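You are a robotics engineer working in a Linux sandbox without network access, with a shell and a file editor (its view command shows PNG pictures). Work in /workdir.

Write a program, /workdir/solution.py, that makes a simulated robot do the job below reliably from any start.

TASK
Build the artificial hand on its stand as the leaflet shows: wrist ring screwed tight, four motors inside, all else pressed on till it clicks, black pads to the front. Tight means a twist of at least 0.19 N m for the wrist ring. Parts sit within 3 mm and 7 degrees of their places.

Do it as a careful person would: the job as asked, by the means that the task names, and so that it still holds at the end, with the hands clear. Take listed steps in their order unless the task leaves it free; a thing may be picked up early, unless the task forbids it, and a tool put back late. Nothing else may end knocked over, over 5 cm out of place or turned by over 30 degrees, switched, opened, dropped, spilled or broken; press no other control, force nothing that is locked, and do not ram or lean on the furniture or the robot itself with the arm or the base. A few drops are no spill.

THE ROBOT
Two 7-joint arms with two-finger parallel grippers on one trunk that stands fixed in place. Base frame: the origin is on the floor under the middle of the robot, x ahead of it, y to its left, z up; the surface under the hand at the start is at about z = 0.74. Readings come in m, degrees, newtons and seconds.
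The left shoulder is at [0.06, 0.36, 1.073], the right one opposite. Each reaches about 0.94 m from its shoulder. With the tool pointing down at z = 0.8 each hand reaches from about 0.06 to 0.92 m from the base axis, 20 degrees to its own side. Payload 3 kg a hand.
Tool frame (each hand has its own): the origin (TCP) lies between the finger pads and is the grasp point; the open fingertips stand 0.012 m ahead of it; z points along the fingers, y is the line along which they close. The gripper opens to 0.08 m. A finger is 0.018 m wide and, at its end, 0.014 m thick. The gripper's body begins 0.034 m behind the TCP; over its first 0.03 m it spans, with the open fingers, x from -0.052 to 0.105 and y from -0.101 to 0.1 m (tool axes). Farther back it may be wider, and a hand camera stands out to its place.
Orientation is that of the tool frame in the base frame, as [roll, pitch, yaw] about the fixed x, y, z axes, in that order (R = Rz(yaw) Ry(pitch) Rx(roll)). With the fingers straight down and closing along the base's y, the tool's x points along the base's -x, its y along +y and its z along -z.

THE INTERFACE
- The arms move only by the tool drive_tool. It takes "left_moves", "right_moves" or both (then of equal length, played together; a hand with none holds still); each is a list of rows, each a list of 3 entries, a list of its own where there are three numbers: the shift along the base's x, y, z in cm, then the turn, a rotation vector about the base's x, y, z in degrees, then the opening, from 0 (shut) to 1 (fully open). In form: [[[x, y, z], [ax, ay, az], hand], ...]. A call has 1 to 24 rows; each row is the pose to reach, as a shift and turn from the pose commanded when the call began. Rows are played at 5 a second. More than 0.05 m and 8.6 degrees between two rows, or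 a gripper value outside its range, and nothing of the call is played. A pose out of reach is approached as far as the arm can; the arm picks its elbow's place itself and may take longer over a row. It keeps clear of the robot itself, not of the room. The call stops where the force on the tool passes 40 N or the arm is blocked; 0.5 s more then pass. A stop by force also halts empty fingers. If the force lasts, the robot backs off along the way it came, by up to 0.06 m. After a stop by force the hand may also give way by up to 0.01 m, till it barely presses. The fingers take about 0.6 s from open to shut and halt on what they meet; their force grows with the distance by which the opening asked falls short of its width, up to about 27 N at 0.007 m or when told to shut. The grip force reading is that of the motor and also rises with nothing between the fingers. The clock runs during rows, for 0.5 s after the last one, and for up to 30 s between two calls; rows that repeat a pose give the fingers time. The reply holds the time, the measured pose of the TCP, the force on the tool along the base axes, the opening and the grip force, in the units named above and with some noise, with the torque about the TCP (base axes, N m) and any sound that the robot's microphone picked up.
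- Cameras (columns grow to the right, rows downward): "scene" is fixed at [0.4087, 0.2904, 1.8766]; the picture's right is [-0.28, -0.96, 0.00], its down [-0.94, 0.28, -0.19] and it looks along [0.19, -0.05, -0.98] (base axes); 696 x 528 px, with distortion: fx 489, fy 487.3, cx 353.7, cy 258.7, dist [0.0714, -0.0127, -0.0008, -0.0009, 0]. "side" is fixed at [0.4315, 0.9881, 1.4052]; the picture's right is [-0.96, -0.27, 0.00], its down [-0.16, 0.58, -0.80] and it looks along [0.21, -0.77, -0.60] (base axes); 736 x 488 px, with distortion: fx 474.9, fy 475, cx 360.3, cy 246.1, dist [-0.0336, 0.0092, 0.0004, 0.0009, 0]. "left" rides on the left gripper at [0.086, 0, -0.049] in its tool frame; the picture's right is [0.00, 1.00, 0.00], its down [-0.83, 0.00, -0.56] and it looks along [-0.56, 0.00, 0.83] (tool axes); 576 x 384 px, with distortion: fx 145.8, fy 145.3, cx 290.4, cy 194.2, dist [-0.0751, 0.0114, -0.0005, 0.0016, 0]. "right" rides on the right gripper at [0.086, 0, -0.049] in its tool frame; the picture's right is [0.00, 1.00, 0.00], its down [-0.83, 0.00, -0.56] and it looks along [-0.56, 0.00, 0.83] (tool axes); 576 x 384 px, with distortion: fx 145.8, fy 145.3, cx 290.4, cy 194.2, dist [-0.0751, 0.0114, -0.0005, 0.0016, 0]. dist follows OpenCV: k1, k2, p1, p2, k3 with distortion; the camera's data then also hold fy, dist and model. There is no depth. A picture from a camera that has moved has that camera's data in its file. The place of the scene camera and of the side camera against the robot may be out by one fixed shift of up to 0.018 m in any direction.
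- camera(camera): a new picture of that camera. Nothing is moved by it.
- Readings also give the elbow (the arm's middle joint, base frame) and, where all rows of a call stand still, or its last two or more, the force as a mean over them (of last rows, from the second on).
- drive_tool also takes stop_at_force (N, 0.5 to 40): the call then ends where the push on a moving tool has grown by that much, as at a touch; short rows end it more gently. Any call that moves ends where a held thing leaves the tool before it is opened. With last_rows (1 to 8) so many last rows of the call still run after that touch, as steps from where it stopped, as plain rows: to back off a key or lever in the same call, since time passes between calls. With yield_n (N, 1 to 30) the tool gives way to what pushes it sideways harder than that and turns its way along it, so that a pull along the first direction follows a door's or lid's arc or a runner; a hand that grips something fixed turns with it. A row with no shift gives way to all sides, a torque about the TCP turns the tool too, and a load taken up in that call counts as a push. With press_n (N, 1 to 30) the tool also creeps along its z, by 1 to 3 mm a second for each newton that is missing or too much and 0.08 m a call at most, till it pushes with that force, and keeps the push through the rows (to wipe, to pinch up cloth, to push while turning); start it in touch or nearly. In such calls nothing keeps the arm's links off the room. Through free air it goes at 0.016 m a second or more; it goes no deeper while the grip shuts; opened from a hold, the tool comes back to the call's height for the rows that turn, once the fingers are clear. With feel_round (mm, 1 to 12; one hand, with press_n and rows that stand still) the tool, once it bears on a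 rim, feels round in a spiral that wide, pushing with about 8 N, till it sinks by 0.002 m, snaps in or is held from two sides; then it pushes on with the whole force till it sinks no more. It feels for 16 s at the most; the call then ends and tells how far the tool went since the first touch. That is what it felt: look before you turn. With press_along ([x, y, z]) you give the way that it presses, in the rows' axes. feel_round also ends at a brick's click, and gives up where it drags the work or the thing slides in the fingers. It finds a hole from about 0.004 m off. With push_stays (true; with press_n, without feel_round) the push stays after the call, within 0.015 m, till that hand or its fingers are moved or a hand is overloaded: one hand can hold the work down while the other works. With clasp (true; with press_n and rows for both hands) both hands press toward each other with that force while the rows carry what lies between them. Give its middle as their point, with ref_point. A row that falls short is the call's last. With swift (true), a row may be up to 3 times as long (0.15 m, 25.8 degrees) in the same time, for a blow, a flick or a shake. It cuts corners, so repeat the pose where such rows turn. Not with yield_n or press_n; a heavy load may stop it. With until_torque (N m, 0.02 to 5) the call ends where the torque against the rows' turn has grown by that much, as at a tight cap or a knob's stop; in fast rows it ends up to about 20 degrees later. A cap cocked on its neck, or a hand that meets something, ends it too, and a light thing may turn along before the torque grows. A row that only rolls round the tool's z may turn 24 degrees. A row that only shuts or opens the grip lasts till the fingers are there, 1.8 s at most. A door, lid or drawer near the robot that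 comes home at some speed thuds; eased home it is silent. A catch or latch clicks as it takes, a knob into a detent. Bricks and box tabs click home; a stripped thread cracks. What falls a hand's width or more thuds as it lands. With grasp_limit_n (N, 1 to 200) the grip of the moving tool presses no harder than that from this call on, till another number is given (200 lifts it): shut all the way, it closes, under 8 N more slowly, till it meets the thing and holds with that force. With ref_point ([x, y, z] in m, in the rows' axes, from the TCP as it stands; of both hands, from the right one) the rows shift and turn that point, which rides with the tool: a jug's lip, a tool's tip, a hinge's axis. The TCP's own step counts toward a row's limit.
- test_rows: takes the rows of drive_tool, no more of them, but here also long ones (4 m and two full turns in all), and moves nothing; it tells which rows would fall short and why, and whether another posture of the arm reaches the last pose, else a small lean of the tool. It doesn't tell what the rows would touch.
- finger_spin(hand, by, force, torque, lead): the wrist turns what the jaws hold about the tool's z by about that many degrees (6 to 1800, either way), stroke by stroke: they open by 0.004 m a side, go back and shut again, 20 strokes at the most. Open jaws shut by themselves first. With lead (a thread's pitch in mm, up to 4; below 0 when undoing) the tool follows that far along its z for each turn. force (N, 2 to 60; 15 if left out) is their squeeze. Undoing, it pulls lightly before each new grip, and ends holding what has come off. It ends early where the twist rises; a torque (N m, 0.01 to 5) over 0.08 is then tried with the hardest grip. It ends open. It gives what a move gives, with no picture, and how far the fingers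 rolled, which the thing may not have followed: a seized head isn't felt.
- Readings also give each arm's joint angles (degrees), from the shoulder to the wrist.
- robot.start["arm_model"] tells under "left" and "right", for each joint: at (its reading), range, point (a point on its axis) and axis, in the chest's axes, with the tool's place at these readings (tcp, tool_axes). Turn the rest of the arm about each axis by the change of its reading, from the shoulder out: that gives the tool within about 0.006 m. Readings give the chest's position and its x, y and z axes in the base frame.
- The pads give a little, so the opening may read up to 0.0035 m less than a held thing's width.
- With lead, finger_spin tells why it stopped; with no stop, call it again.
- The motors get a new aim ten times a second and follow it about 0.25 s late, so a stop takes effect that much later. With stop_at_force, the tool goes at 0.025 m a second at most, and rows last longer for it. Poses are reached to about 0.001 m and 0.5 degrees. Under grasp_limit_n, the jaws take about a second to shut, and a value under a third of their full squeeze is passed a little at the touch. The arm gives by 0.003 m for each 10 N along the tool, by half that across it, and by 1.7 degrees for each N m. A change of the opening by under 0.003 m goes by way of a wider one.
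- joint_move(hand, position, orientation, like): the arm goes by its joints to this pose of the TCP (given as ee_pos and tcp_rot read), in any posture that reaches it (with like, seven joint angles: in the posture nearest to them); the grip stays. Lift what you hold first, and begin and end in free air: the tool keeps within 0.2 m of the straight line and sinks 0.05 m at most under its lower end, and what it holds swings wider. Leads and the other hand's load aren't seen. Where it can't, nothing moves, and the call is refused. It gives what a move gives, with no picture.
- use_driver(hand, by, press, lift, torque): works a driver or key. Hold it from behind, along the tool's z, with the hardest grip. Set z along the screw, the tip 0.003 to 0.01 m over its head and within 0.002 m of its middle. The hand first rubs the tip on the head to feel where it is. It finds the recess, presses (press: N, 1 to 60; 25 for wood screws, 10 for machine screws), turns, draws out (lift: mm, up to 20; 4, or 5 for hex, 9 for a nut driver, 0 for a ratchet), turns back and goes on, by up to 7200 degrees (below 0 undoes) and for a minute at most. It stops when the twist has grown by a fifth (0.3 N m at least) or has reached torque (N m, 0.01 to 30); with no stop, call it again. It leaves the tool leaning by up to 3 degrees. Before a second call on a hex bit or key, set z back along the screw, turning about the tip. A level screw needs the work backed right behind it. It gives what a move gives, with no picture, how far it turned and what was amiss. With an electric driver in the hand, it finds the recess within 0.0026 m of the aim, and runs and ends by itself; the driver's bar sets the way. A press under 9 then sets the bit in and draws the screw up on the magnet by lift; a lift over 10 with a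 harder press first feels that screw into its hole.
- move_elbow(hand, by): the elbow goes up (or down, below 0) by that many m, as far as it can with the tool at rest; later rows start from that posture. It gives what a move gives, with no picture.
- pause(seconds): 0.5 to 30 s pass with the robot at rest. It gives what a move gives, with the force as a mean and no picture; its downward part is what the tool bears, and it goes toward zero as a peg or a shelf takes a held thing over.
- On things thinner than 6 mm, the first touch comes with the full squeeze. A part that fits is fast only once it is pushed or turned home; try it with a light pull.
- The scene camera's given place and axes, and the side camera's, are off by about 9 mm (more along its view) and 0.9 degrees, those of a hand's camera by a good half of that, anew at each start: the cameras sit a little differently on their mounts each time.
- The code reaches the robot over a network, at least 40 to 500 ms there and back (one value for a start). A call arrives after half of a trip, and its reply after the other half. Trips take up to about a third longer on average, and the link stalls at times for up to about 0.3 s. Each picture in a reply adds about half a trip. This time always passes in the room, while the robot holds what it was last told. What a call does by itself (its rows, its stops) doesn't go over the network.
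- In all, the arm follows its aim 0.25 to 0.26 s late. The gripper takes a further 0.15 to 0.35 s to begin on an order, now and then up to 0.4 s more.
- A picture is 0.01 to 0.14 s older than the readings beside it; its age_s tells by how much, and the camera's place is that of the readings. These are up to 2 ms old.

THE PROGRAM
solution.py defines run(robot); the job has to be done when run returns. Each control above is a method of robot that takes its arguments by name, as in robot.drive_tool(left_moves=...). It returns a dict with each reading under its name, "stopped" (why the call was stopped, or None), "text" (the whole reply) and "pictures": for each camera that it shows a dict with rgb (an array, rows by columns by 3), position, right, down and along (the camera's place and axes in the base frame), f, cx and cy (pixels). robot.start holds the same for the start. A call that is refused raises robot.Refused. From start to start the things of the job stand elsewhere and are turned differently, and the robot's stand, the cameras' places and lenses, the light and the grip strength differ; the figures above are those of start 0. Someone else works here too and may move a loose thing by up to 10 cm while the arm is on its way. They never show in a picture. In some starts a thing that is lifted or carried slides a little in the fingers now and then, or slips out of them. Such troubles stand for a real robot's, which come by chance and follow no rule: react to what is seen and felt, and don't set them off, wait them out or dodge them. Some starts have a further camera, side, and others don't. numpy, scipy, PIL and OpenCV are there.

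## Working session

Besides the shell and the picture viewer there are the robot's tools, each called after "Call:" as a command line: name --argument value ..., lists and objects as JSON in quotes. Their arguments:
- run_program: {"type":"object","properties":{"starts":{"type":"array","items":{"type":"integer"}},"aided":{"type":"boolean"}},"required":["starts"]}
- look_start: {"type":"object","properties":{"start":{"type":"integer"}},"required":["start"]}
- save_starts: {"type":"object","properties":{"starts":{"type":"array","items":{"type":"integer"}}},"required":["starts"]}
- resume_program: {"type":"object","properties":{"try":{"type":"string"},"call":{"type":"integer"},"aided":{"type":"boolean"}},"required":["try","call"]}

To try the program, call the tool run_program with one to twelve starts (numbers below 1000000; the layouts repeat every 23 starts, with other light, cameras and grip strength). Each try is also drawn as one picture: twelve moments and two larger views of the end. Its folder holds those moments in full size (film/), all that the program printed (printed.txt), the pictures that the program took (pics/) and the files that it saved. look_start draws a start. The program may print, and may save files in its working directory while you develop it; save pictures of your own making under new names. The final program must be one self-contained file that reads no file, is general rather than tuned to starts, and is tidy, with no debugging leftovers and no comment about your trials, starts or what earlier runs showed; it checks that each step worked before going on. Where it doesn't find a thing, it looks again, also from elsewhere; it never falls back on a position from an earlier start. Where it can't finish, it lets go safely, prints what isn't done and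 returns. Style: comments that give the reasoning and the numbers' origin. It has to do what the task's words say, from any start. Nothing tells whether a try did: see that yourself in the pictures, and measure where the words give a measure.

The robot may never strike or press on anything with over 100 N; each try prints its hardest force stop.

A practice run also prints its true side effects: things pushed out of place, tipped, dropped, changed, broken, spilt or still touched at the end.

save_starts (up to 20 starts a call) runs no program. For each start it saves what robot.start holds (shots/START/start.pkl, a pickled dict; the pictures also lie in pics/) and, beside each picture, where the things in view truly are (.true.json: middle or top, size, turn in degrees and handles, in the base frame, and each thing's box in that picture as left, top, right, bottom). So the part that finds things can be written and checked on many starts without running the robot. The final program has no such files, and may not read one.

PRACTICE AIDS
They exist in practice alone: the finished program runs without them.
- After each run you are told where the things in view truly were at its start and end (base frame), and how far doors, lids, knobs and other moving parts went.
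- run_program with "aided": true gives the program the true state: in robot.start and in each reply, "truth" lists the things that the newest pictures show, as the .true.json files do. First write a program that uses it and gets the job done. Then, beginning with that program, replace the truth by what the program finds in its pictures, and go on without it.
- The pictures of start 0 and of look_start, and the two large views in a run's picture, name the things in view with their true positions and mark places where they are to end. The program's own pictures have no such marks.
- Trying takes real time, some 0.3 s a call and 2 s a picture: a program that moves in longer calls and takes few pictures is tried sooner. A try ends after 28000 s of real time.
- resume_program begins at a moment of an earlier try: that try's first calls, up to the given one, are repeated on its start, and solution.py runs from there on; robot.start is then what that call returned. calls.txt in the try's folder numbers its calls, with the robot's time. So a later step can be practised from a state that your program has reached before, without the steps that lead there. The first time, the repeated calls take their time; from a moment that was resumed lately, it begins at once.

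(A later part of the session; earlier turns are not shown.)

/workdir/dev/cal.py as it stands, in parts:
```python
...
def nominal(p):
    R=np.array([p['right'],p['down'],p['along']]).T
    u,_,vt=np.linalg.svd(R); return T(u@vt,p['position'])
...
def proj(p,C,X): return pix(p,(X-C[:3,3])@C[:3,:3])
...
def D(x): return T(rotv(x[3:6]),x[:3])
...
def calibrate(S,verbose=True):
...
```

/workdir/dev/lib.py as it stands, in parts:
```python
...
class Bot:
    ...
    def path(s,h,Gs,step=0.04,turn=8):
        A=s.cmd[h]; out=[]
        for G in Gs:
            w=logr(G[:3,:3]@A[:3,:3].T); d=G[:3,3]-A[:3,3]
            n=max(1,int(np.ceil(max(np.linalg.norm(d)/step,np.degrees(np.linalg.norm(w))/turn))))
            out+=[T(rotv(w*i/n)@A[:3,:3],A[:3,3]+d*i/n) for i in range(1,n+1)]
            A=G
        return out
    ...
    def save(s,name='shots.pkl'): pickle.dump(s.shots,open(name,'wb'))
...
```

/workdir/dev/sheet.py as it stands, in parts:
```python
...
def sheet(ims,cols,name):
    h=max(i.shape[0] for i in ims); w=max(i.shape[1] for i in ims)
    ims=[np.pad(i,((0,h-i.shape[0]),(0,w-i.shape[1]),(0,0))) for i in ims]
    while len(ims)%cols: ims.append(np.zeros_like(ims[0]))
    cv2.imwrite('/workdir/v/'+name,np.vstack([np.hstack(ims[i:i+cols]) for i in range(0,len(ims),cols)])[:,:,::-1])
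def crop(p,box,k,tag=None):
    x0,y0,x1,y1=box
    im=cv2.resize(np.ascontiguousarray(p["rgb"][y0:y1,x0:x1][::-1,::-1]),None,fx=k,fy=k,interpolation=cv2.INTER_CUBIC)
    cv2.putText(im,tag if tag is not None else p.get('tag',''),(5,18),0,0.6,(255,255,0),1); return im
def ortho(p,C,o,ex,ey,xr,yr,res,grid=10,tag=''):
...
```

Call:
run_program --starts '[0,3]' --aided true

```text
start 0: the program ran to its end; ended at 605 s after 309 calls; force stops 0; side effects: ph thumb tip on the floor; picture: runs/006_start0/film.png
truly, at the start (base frame, m): finger motor middle [0.666, 0.646, 0.757], turned 47.0 degrees; finger motor middle [0.748, 0.421, 0.759], turned -95.0 degrees; finger motor middle [0.743, 0.375, 0.759], turned -95.0 degrees; finger motor middle [0.739, 0.33, 0.759], turned -95.0 degrees; wrist ring middle [0.591, 0.129, 0.75], turned 103.0 degrees; hand palm middle [0.725, 0.206, 0.777], turned -7.0 degrees; knuckle bar middle [0.875, 0.088, 0.758], turned 126.0 degrees; finger link middle [0.68, 0.325, 0.765], turned 144.0 degrees; fingertip middle [0.79, 0.016, 0.762], turned 99.0 degrees; finger link middle [0.554, 0.416, 0.765], turned 73.0 degrees; fingertip middle [0.821, -0.131, 0.762], turned 142.0 degrees; finger link middle [0.599, 0.53, 0.775], turned 177.0 degrees; fingertip middle [0.695, -0.333, 0.762], turned 138.0 degrees; finger link middle [0.559, 0.586, 0.765], turned -44.0 degrees; fingertip middle [0.923, -0.207, 0.762], turned -72.0 degrees; thumb link middle [0.842, 0.352, 0.762], turned -148.0 degrees
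truly, at the end (base frame, m): finger motor middle [0.665, 0.646, 0.757], turned 48.0 degrees; finger motor middle [0.748, 0.421, 0.759], turned -95.0 degrees; finger motor middle [0.743, 0.375, 0.759], turned -95.0 degrees; finger motor middle [0.739, 0.33, 0.759], turned -95.0 degrees; wrist ring middle [0.654, 0.102, 0.75], turned 92.0 degrees; hand palm middle [0.699, 0.191, 0.777], turned 173.0 degrees; knuckle bar middle [0.875, 0.088, 0.758], turned 126.0 degrees; finger link middle [0.68, 0.325, 0.765], turned 144.0 degrees; fingertip middle [0.79, 0.016, 0.762], turned 99.0 degrees; finger link middle [0.554, 0.417, 0.765], turned -107.0 degrees; fingertip middle [0.821, -0.131, 0.762], turned 142.0 degrees; finger link middle [0.599, 0.53, 0.775], turned 177.0 degrees; fingertip middle [0.695, -0.333, 0.762], turned 138.0 degrees; finger link middle [0.559, 0.586, 0.765], turned -44.0 degrees; fingertip middle [0.923, -0.207, 0.762], turned -72.0 degrees; thumb link middle [0.842, 0.352, 0.762], turned -148.0 degrees
 0.0233 26.8 stop None {}
ttip up t 418.5 [0.5545, -0.0253, 0.92] err [-0.5 -0.3  0. ] [179.9, 0.0, 179.9] F [-0.4, -0.8, -0.8]  T [-0.02, 0.0, -0.05] w 0.0233 26.7 stop None {}
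STOP stopped in row 1 (right hand): the held thing left the tool; the commanded pose is now the measured one []
ttip put t 431.6 [0.5477, -0.1671, 0.7639] err [-0.3 -1.1 -1.1] [-180.0, 0.1, -167.0] F [0.6, 0.9, 0.7]  T [0.04, 0.03, 0.02] w 0.0003 19.2 stop None {}
palm down t 444.8 [0.7126, 0.1988, 0.8089] err [-0.4  0.4  0.9] [180.0, -0.2, 173.1] F [-1.2, 0.2, -0.7] [0.07, 0.25, -0.03] T [0.0, 0.02, 0.02] w 0.0597 0.0 stop None {}
palm shut t 447.0 [0.7126, 0.1987, 0.809] err [-0.4  0.3  1. ] [180.0, -0.2, 173.1] F [0.6, -0.1, 0.5] [-0.29, -0.3, 0.2] T [0.03, -0.01, -0.05] w 0.0332 27.1 stop None {}
palm up t 448.5 [0.7125, 0.1995, 0.9188] err [-0.5  1.1 -1.2] [180.0, -0.3, 173.1] F [0.2, -0.5, -2.2]  T [0.04, 0.03, -0.01] w 0.0332 26.8 stop None {}
palm put t 457.7 [0.5548, -0.0243, 0.8089] err [-0.2  0.7  0.9] [-180.0, -0.1, -179.6] F [0.2, 0.1, 0.8]  T [0.0, 0.04, 0.03] w 0.0332 27.1 stop None {}
skip palm 0 -45
skip palm 0 0
skip palm 0 30
palm down t 479.0 [0.5546, -0.0249, 0.8084] err [-0.4  0.1  0.4] [179.7, -0.1, -179.6] F [-0.4, -0.4, -1.1] [0.13, -0.06, 0.1] T [-0.05, 0.03, 0.01] w 0.06 0.1 stop None {}
palm shut t 481.2 [0.5548, -0.0251, 0.8087] err [-0.2 -0.1  0.7] [-179.9, -0.1, -179.6] F [-0.5, -0.3, 2.3] [-0.46, -0.02, 2.04] T [0.06, -0.03, -0.01] w 0.0332 26.9 stop None {}
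palm up t 482.7 [0.5549, -0.024, 0.9192] err [-0.1  1.  -0.8] [-179.9, -0.3, -179.6] F [0.6, -0.5, -1.2]  T [-0.03, 0.02, -0.01] w 0.0332 27.0 stop None {}
palm put t 492.1 [0.5548, -0.0253, 0.8086] err [-0.2 -0.3  0.6] [180.0, 0.0, 0.5] F [-0.1, -0.5, 1.0]  T [-0.03, 0.02, -0.02] w 0.0332 27.3 stop None {}
skip palm -180 -45
skip palm -180 0
skip palm -180 30
palm down t 517.4 [0.5547, -0.0243, 0.8085] err [-0.3  0.7  0.5] [179.9, -0.1, -179.8] F [0.1, -0.8, 1.5] [0.48, -0.32, 1.04] T [-0.05, 0.01, 0.0] w 0.0602 0.1 stop None {}
palm shut t 519.7 [0.5547, -0.0244, 0.8087] err [-0.3  0.6  0.7] [-180.0, -0.1, -179.8] F [0.4, -0.7, -0.3] [0.37, -0.25, 0.71] T [-0.01, 0.0, -0.02] w 0.0333 27.0 stop None {}
palm up t 521.1 [0.5555, -0.0233, 0.92] err [0.5 1.7 0. ] [180.0, -0.2, -179.7] F [0.2, 0.7, -1.6]  T [0.02, 0.08, -0.01] w 0.0333 27.4 stop None {}
palm put t 527.3 [0.7121, 0.1984, 0.8086] err [-0.9 -0.   0.6] [179.8, 0.0, 173.3] F [1.0, 0.5, 0.0]  T [0.0, 0.01, 0.02] w 0.0333 27.2 stop None {}

start 3: the program ran to its end; ended at 264 s after 152 calls; force stops 0; side effects: none; picture: runs/006_start3/film.png
truly, at the start (base frame, m): finger motor middle [0.766, 0.574, 0.759], turned -90.0 degrees; finger motor middle [0.766, 0.528, 0.759], turned -90.0 degrees; finger motor middle [0.765, 0.482, 0.759], turned -90.0 degrees; finger motor middle [0.714, 0.386, 0.757], turned 126.0 degrees; wrist ring middle [0.706, 0.317, 0.75], turned 99.0 degrees; hand palm middle [0.816, 0.223, 0.777], turned 152.0 degrees; knuckle bar middle [0.643, 0.134, 0.758], turned 51.0 degrees; finger link middle [0.631, 0.318, 0.765], turned -101.0 degrees; fingertip middle [0.703, -0.299, 0.762], turned -142.0 degrees; finger link middle [0.927, 0.318, 0.765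], turned -105.0 degrees; fingertip middle [0.846, -0.113, 0.762], turned -39.0 degrees; finger link middle [0.77, 0.646, 0.75], turned -1.0 degrees; fingertip middle [0.634, 0.025, 0.762], turned -132.0 degrees; finger link middle [0.703, 0.528, 0.765], turned -122.0 degrees; fingertip middle [0.757, -0.184, 0.762], turned -67.0 degrees; thumb link middle [0.698, 0.653, 0.762], turned -124.0 degrees
truly, at the end (base frame, m): finger motor middle [0.766, 0.574, 0.759], turned -90.0 degrees; finger motor middle [0.766, 0.528, 0.759], turned -90.0 degrees; finger motor middle [0.765, 0.482, 0.759], turned -90.0 degrees; finger motor middle [0.714, 0.386, 0.757], turned 126.0 degrees; wrist ring middle [0.706, 0.317, 0.75], turned 99.0 degrees; hand palm middle [0.816, 0.223, 0.777], turned 152.0 degrees; knuckle bar middle [0.638, 0.135, 0.758], turned -127.0 degrees; finger link middle [0.631, 0.318, 0.765], turned -101.0 degrees; fingertip middle [0.703, -0.299, 0.762], turned -142.0 degrees; finger link middle [0.927, 0.318, 0.765], turned -105.0 degrees; fingertip middle [0.846, -0.113, 0.762], turned -39.0 degrees; finger link middle [0.77, 0.646, 0.75], turned -1.0 degrees; fingertip middle [0.634, 0.025, 0.762], turned -132.0 degrees; finger link middle [0.703, 0.528, 0.765], turned -122.0 degrees; fingertip middle [0.757, -0.184, 0.762], turned -67.0 degrees; thumb link middle [0.697, 0.651, 0.762], turned 56.0 degrees
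.0264, 0.7555] err [ 0.5 -1.4 -1.5] [179.9, 0.0, 179.9] F [0.1, 0.2, 0.9] [0.21, 0.11, 0.01] T [0.01, -0.04, 0.01] w 0.0326 35.1 stop None {}
bar up t 92.5 [0.555, -0.0255, 0.9195] err [ 0.  -0.5 -0.5] [179.8, -0.1, 179.9] F [0.5, -0.8, 0.2]  T [0.0, -0.01, 0.0] w 0.0326 35.3 stop None {}
bar put t 97.7 [0.642, 0.1339, 0.7569] err [-1.  -0.1 -0.1] [-180.0, 0.1, -129.0] F [-0.5, 0.2, -0.7]  T [0.02, 0.01, -0.01] w 0.0326 35.1 stop None {}
tlink down t 110.6 [0.6976, 0.6525, 0.7651] err [-0.4 -0.5  0.1] [-179.8, 0.0, 55.8] F [-1.0, -0.2, -0.1] [0.2, 0.11, -0.04] T [0.02, 0.0, 0.02] w 0.0599 0.0 stop None {}
tlink shut t 112.8 [0.6975, 0.6525, 0.7651] err [-0.5 -0.5  0.1] [-179.8, 0.0, 55.8] F [0.3, 0.4, -0.1] [0.01, -0.1, 0.06] T [0.0, 0.01, 0.0] w 0.0223 35.0 stop None {}
tlink up t 114.1 [0.7, 0.6527, 0.9202] err [ 2.  -0.3  0.2] [-179.7, 0.0, 55.8] F [-0.2, 0.2, -0.8]  T [-0.01, 0.05, -0.01] w 0.0223 34.5 stop None {}
tlink put t 136.7 [0.5543, -0.0249, 0.7656] err [-0.7  0.1  0.6] [-180.0, 0.2, -179.9] F [-0.6, -0.6, -0.3]  T [0.0, -0.03, 0.01] w 0.0223 35.2 stop None {}
skip tlink 0 -45
skip tlink 0 0
skip tlink 0 30
tlink down t 154.7 [0.5556, -0.0245, 0.7647] err [ 0.6  0.5 -0.3] [179.9, 0.1, -180.0] F [-0.2, -0.9, -1.1] [0.09, -0.23, -0.11] T [-0.01, 0.01, 0.01] w 0.06 0.1 stop None {}
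tlink shut t 156.9 [0.5556, -0.0244, 0.7647] err [ 0.6  0.6 -0.3] [179.9, 0.1, -180.0] F [-0.1, 0.1, 0.4] [-0.04, 0.04, 0.08] T [0.02, 0.04, 0.0] w 0.0221 35.1 stop None {}
tlink up t 158.2 [0.5551, -0.0256, 0.9199] err [ 0.1 -0.6 -0.1] [179.9, 0.0, -180.0] F [0.1, 0.8, 0.3]  T [-0.02, 0.04, -0.01] w 0.022 35.1 stop None {}
tlink put t 166.6 [0.5566, -0.026, 0.772] err [ 1.6 -1.   7. ] [180.0, -0.7, -0.1] F [0.0, 2.7, 11.5]  T [0.07, -0.2, 0.04] w 0.022 35.5 stop None {}
skip tlink -180 -45
skip tlink -180 0
skip tlink -180 30
tlink down t 189.0 [0.5544, -0.0228, 0.7655] err [-0.6  2.2  0.5] [179.9, 0.0, 180.0] F [0.2, -0.9, -0.1] [0.14, -0.05, -0.22] T [0.03, 0.02, -0.01] w 0.06 0.1 stop None {}
tlink shut t 191.2 [0.5544, -0.0228, 0.7656] err [-0.6  2.2  0.6] [179.9, 0.0, 180.0] F [-0.3, 0.3, 0.0] [-0.12, -0.04, -0.04] T [-0.02, 0.02, 0.01] w 0.0223 34.2 stop None {}
tlink up t 192.5 [0.5535, -0.0254, 0.9206] err [-1.5 -0.4  0.6] [179.9, -0.1, 180.0] F [1.3, -0.1, -0.1]  T [0.0, 0.01, -0.02] w 0.0223 35.4 stop None {}
tlink put t 199.7 [0.6979, 0.6537, 0.7661] err [-0.1  0.7  1.1] [180.0, 0.0, 55.9] F [0.0, 0.1, -0.5]  T [0.01, 0.0, -0.04] w 0.0223 34.7 stop None {}
```

```bash
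cd /workdir; grep -n STOP -B2 -A1 runs/006_start0/printed.txt | cut -c1-220; python3 - <<'E'
import sys; sys.path.insert(0,'dev')
from sheet import *
from cal import *
for st in (0,3):
    S=pickle.load(open(f'runs/006_start{st}/shots.pkl','rb'))
    print([(i,p['tag']) for i,p in enumerate(S) if 'held' not in p['tag'] and p['tag']!='cal'])
    X={}
    for h in ('left','right'):
        X[h]=calibrate([p for p in S if p['cam']==h and p['tag']=='cal'])
        if (st,h)!=(0,'left'): np.save(f'dev/x{st}{h}.npy',X[h])
    ims=[]
    for p in S:
        if p['tag']!='cal' and 'held' not in p['tag'] and 'under' not in p['tag']:
            C=nominal(p)@D(X[p['cam']]); u,v=proj(p,C,np.array([0.555,-0.025,0.765])).astype(int)
            ims.append(crop(p,(u-90,max(0,v-80),u+90,v+80),1.8))
    sheet(ims,6,f'm{st}.png')
E
```

```text
76-ttip shut t 416.9 [0.5545, -0.0247, 0.7658] err [-0.5  0.3  0.8] [179.9, 0.1, -180.0] F [-0.6, -0.1, 0.5] [0.13, 0.05, 0.79] T [-0.02, 0.0, 0.01] w 0.0233 26.8 stop None {}
77-ttip up t 418.5 [0.5545, -0.0253, 0.92] err [-0.5 -0.3  0. ] [179.9, 0.0, 179.9] F [-0.4, -0.8, -0.8]  T [-0.02, 0.0, -0.05] w 0.0233 26.7 stop None {}
78:STOP stopped in row 1 (right hand): the held thing left the tool; the commanded pose is now the measured one []
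79-ttip put t 431.6 [0.5477, -0.1671, 0.7639] err [-0.3 -1.1 -1.1] [-180.0, 0.1, -167.0] F [0.6, 0.9, 0.7]  T [0.04, 0.03, 0.02] w 0.0003 19.2 stop None {}
[(1, 'batt 0 -80'), (2, 'batt 0 top 0'), (4, 'batt -180 -80'), (5, 'batt -180 top 0'), (8, 'ring 0 -80'), (9, 'ring 0 top 0'), (12, 'link 0 -80'), (13, 'link 0 top 0'), (15, 'link -180 -80'), (16, 'link -180 top 0'), (19, 'motor 0 -80'), (20, 'motor 0 top 0'), (23, 'ttip under'), (24, 'ttip 0 top 0'), (26, 'ttip 180 top 0'), (29, 'palm 0 -80'), (30, 'palm 0 top 0'), (32, 'palm -180 -80'), (33, 'palm -180 top 0')]
1199 med 0.22668766695498102 t mm [ 5.76  4.24 -0.79] r deg [-0.119  1.032  0.318] sd [0.146 0.416 0.184 0.049 0.027 0.022]
933 med 0.18525990513450524 t mm [ 0.75 -1.43  5.71] r deg [-0.446  0.044  0.199] sd [0.094 0.39  0.191 0.049 0.024 0.023]
[(1, 'bar under'), (2, 'bar 0 -80'), (3, 'bar 0 top 0'), (5, 'bar -180 -80'), (6, 'bar -180 top 0'), (9, 'tlink under'), (10, 'tlink 0 -80'), (11, 'tlink 0 top 0'), (13, 'tlink -180 -80'), (14, 'tlink -180 top 0')]
998 med 0.15369192706245788 t mm [-4.06 -0.31 -0.95] r deg [-0.071 -0.126 -0.15 ] sd [0.104 0.306 0.157 0.044 0.021 0.022]
1175 med 0.19376459865314946 t mm [-1.05 -1.24 -0.9 ] r deg [0.081 0.001 0.24 ] sd [0.151 0.444 0.191 0.046 0.028 0.023]
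```

View /workdir/v/m0.png

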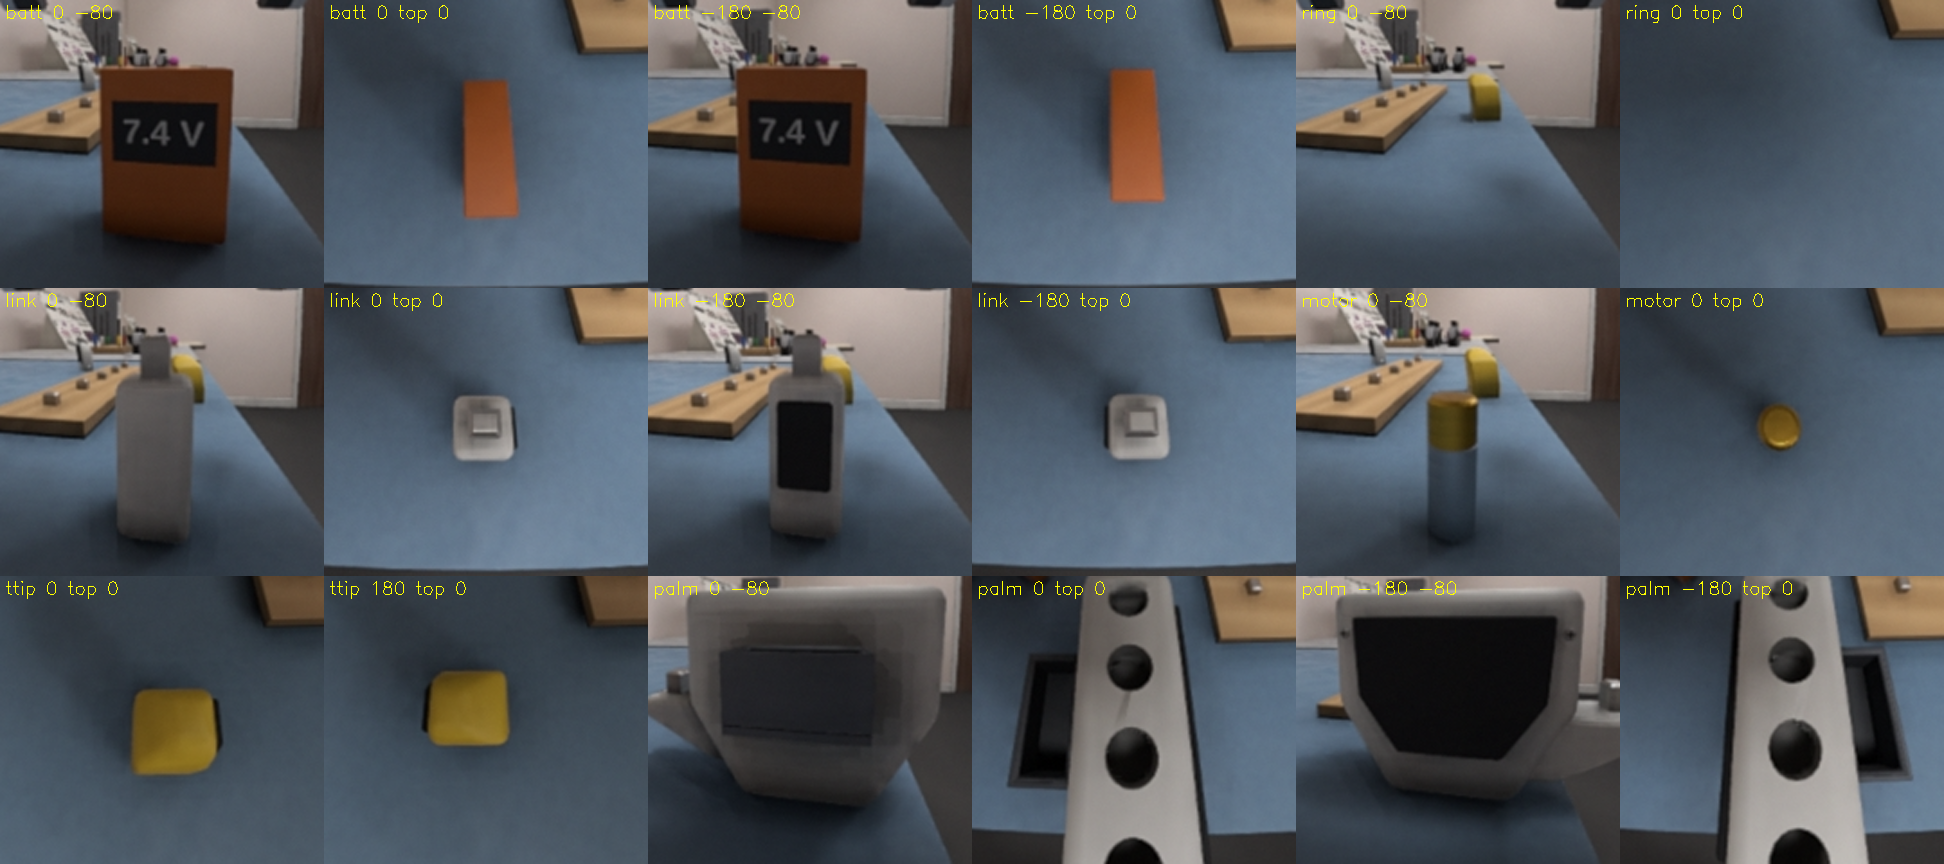

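View /workdir/v/m3.png

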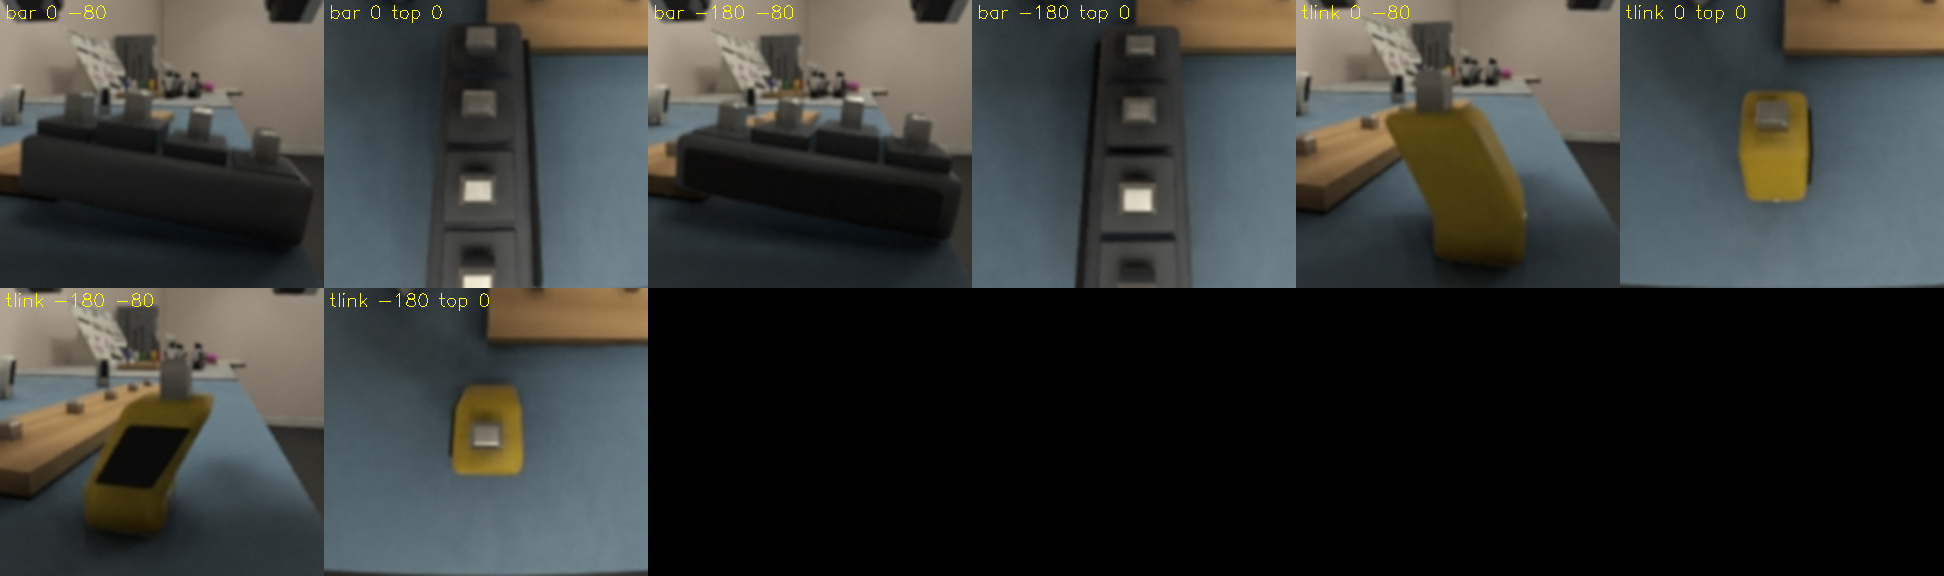

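```bash
cd /workdir; cat > dev/load.py <<'E'
import sys; sys.path.insert(0,'/workdir/dev')
from sheet import *
from cal import *
def load(run,st):
    S=pickle.load(open(f'/workdir/runs/{run:03d}_start{st}/shots.pkl','rb'))
    for p in S:
        if p['cam'] in('left','right'): p['C']=nominal(p)@D(np.load(f'/workdir/dev/x{st}{p["cam"]}.npy'))
    return S
E
python3 - <<'E'
import sys; sys.path.insert(0,'dev')
from load import *
S=load(6,0); S3=load(6,3)
o=np.array([0.555,-0.025,0.74])
ims=[]
# palm front (yaw 180): part x = -base x
ims.append(ortho(S[32],S[32]['C'],o+[0,0.016,0],[-1,0,0],[0,0,1],(-55,75),(-5,85),0.15,10,'palm front face'))
ims.append(ortho(S[29],S[29]['C'],o+[0,0.034,0],[1,0,0],[0,0,1],(-55,75),(-5,85),0.15,10,'palm pocket plane'))
ims.append(ortho(S[30],S[30]['C'],o+[0,0,0.075],[1,0,0],[0,1,0],(-55,75),(-40,50),0.15,10,'palm top'))
ims.append(ortho(S[29],S[29]['C'],o+[0,0.004,0],[1,0,0],[0,0,1],(-55,75),(-5,85),0.15,10,'palm mid plane'))
sheet(ims,2,'a.png')
E
```

```text
(no output)
```

View /workdir/v/a.png

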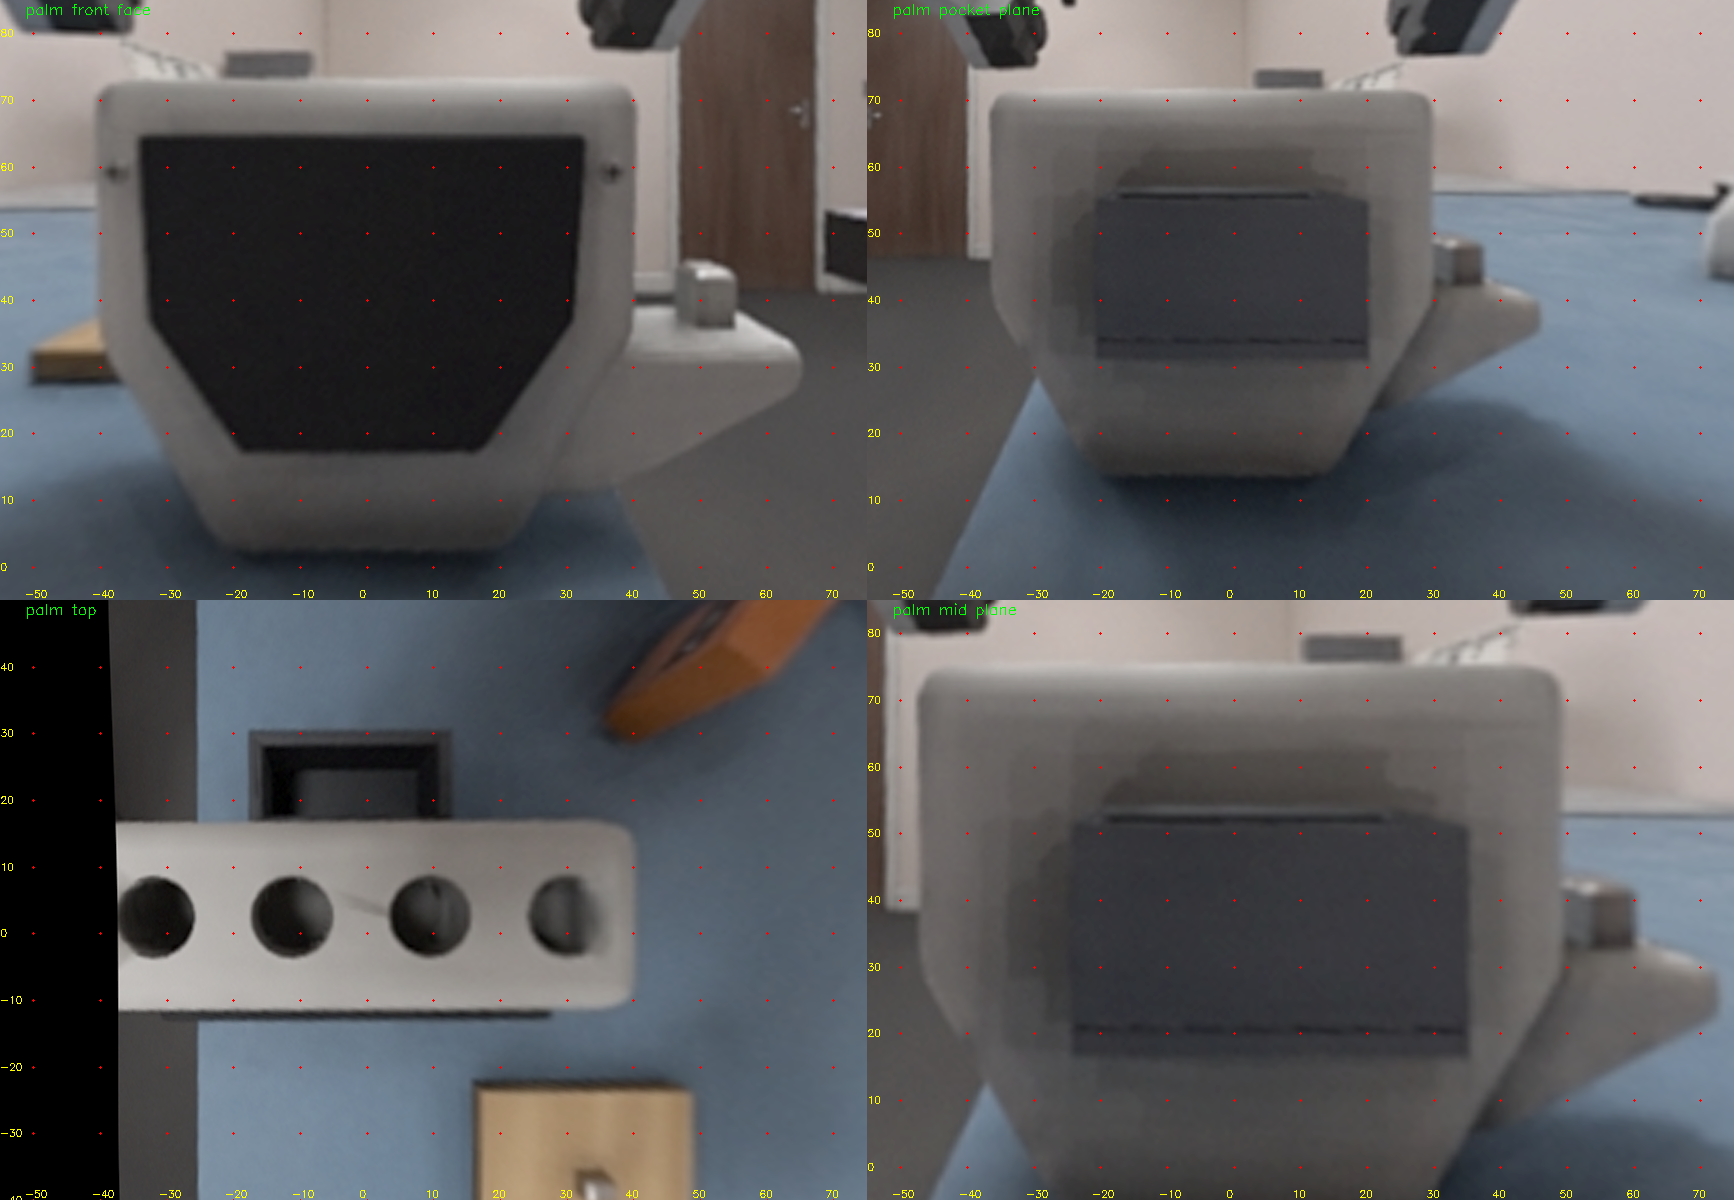

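```bash
cd /workdir; python3 - <<'E'
import sys; sys.path.insert(0,'dev')
from load import *
S=load(6,0); S3=load(6,3); S5=load(5,0); S4=load(4,0)
o=np.array([0.555,-0.025,0.74])
def f(p,dy,sx,tag,xr=(-25,25)): return ortho(p,p['C'],o+[0,dy,0],[sx,0,0],[0,0,1],xr,(-5,55),0.125,10,tag)
def g(p,dx,tag): return ortho(p,p['C'],o+[dx,0,0],[0,-1,0],[0,0,1],(-25,25),(-5,55),0.125,10,tag)
ims=[f(S[15],0.009,-1,'link front'),f(S[19],0,1,'motor'),f(S[1],0.006,1,'batt'),f(S3[13],0.011,-1,'tlink front'),f(S3[10],0.011,1,'tlink back'),
 f(S5[36],0.008,1,'tip side'),f(S5[41],0.008,-1,'tip side2'),g(S5[39],-0.010,'tip front'),g(S5[34],-0.006,'tip back')]
p=S3[11]; ims.append(ortho(p,p['C'],o+[0,0,0.036],[1,0,0],[0,1,0],(-25,25),(-30,30),0.125,10,'tlink top'))
sheet(ims,5,'a.png')
ims=[f(S3[5],0.015,-1,'bar front',(-55,55)),f(S3[2],0.0,1,'bar mid',(-55,55))]
p=S3[3]; ims.append(ortho(p,p['C'],o+[0,0,0.03],[1,0,0],[0,1,0],(-55,55),(-30,30),0.125,10,'bar top z30'))
ims.append(np.hstack([crop(S3[1],(250,50,330,210),3),crop(S3[9],(258,80,318,160),6),crop(S[23],(260,80,310,160),6)]))
sheet(ims,2,'b.png')
E
```

```text
(no output)
```

View /workdir/v/a.png

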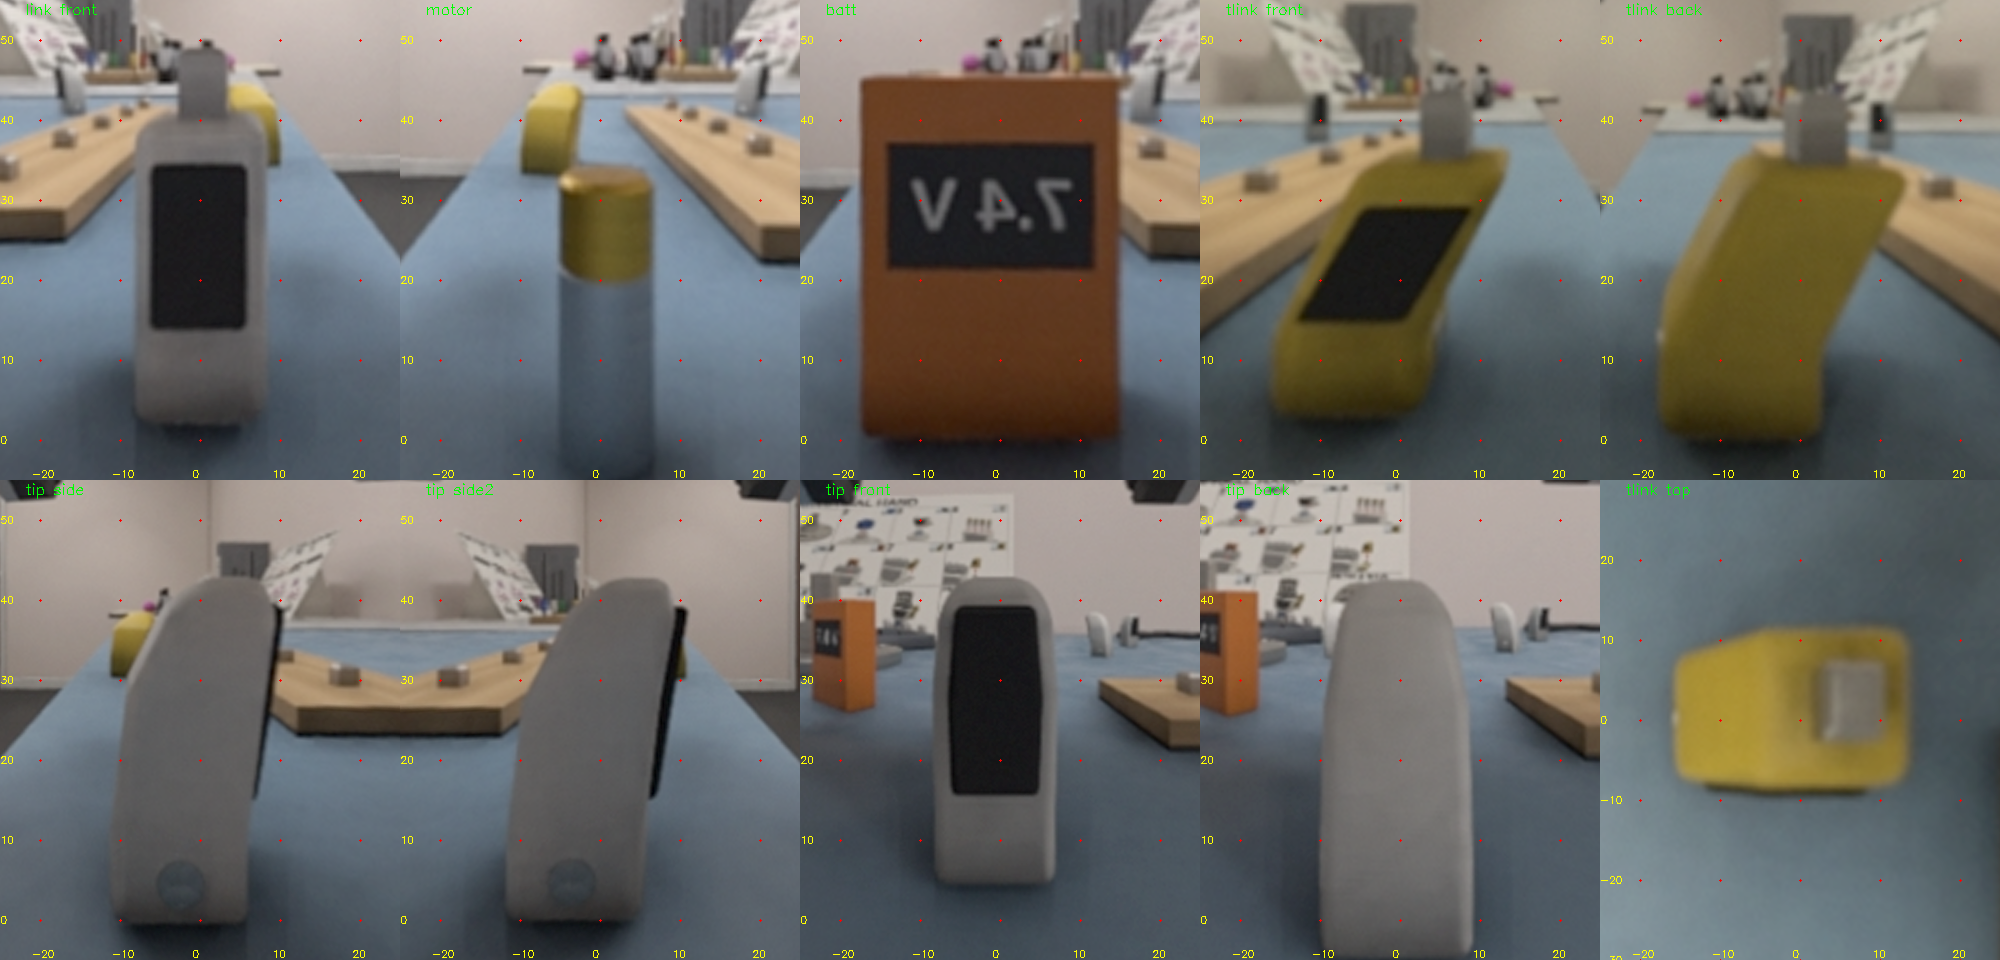

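View /workdir/v/b.png

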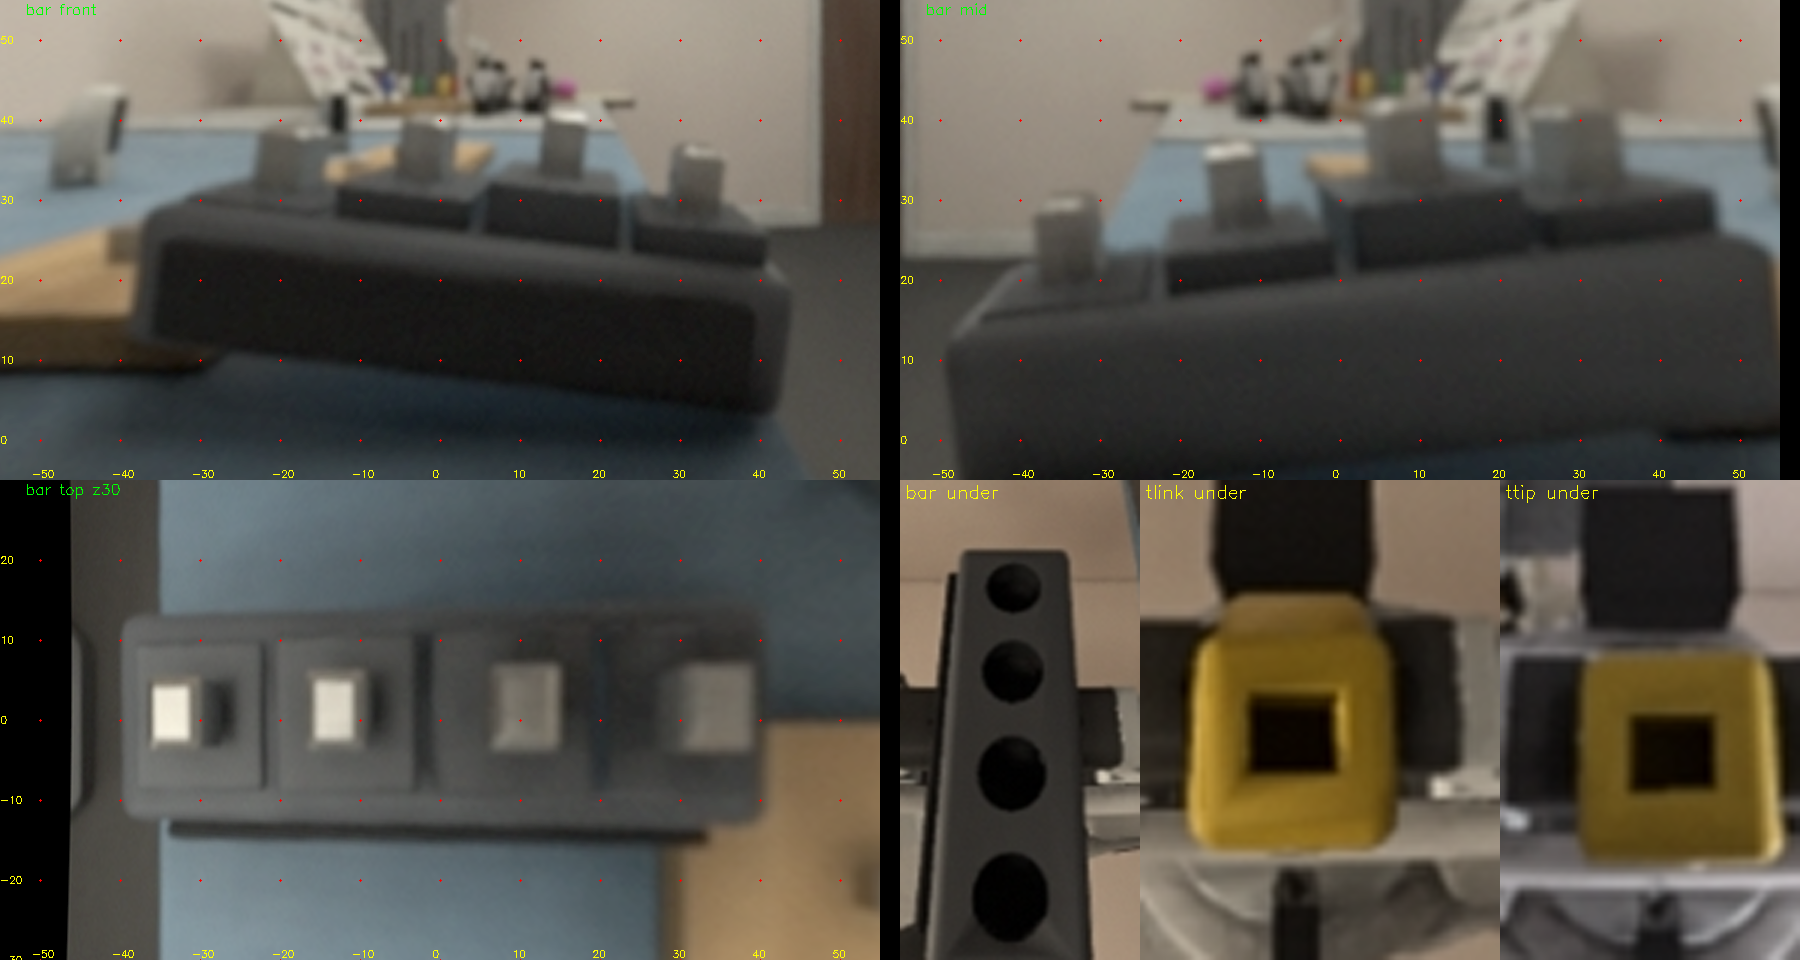

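```bash
cd /workdir; python3 - <<'E'
import sys; sys.path.insert(0,'dev')
from load import *
S=load(6,0); S3=load(6,3)
for p in (S[29],S3[2],S3[5],S3[10]):
    print(p['tag'],p['position'],p['right'],p['along'],p['age_s'],p['f'],p['fy'],p['cx'],p['cy'],p['dist'], np.round(p['Tleft'][:3,3],4),[ (t['centre'],t['yaw'],t['tilt']) for t in p['truth'] if t['name'] in('knuckle bar','thumb link')])
sheet([crop(S[29],(0,0,576,384),1.5),crop(S3[2],(0,0,576,384),1.5)],2,'a.png')
E
```

```text
palm 0 -80 [0.5366 0.0735 0.7992] [ 0.9837  0.1797 -0.0046] [ 0.1783 -0.9788 -0.1008] 0.042 145.8 145.3 290.4 194.2 [-0.0751  0.0114 -0.0005  0.0016  0.    ] [ 0.5533 -0.0173  0.8344] [([0.875, 0.088, 0.758], 126.0, 0), ([0.842, 0.352, 0.762], -148.0, 0)]
bar 0 -80 [0.5397 0.0591 0.7848] [ 0.9846  0.1752 -0.0017] [ 0.1741 -0.9796 -0.1004] 0.046 145.8 145.3 290.4 194.2 [-0.0751  0.0114 -0.0005  0.0016  0.    ] [ 0.5561 -0.0324  0.8203] [([0.554, -0.026, 0.764], 0.0, 7), ([0.698, 0.653, 0.762], -124.0, 0)]
bar -180 -80 [0.5404 0.0582 0.7846] [0.9853 0.1707 0.0011] [ 0.17   -0.9803 -0.1009] 0.017 145.8 145.3 290.4 194.2 [-0.0751  0.0114 -0.0005  0.0016  0.    ] [ 0.5565 -0.0334  0.82  ] [([0.553, -0.026, 0.764], 180.0, 7), ([0.698, 0.653, 0.762], -124.0, 0)]
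tlink 0 -80 [0.5437 0.0383 0.7832] [0.9848 0.1733 0.0037] [ 0.1728 -0.9799 -0.0996] 0.046 145.8 145.3 290.4 194.2 [-0.0751  0.0114 -0.0005  0.0016  0.    ] [ 0.56   -0.0534  0.819 ] [([0.638, 0.135, 0.758], -127.0, 0), ([0.554, -0.024, 0.762], 0.0, 0)]
```

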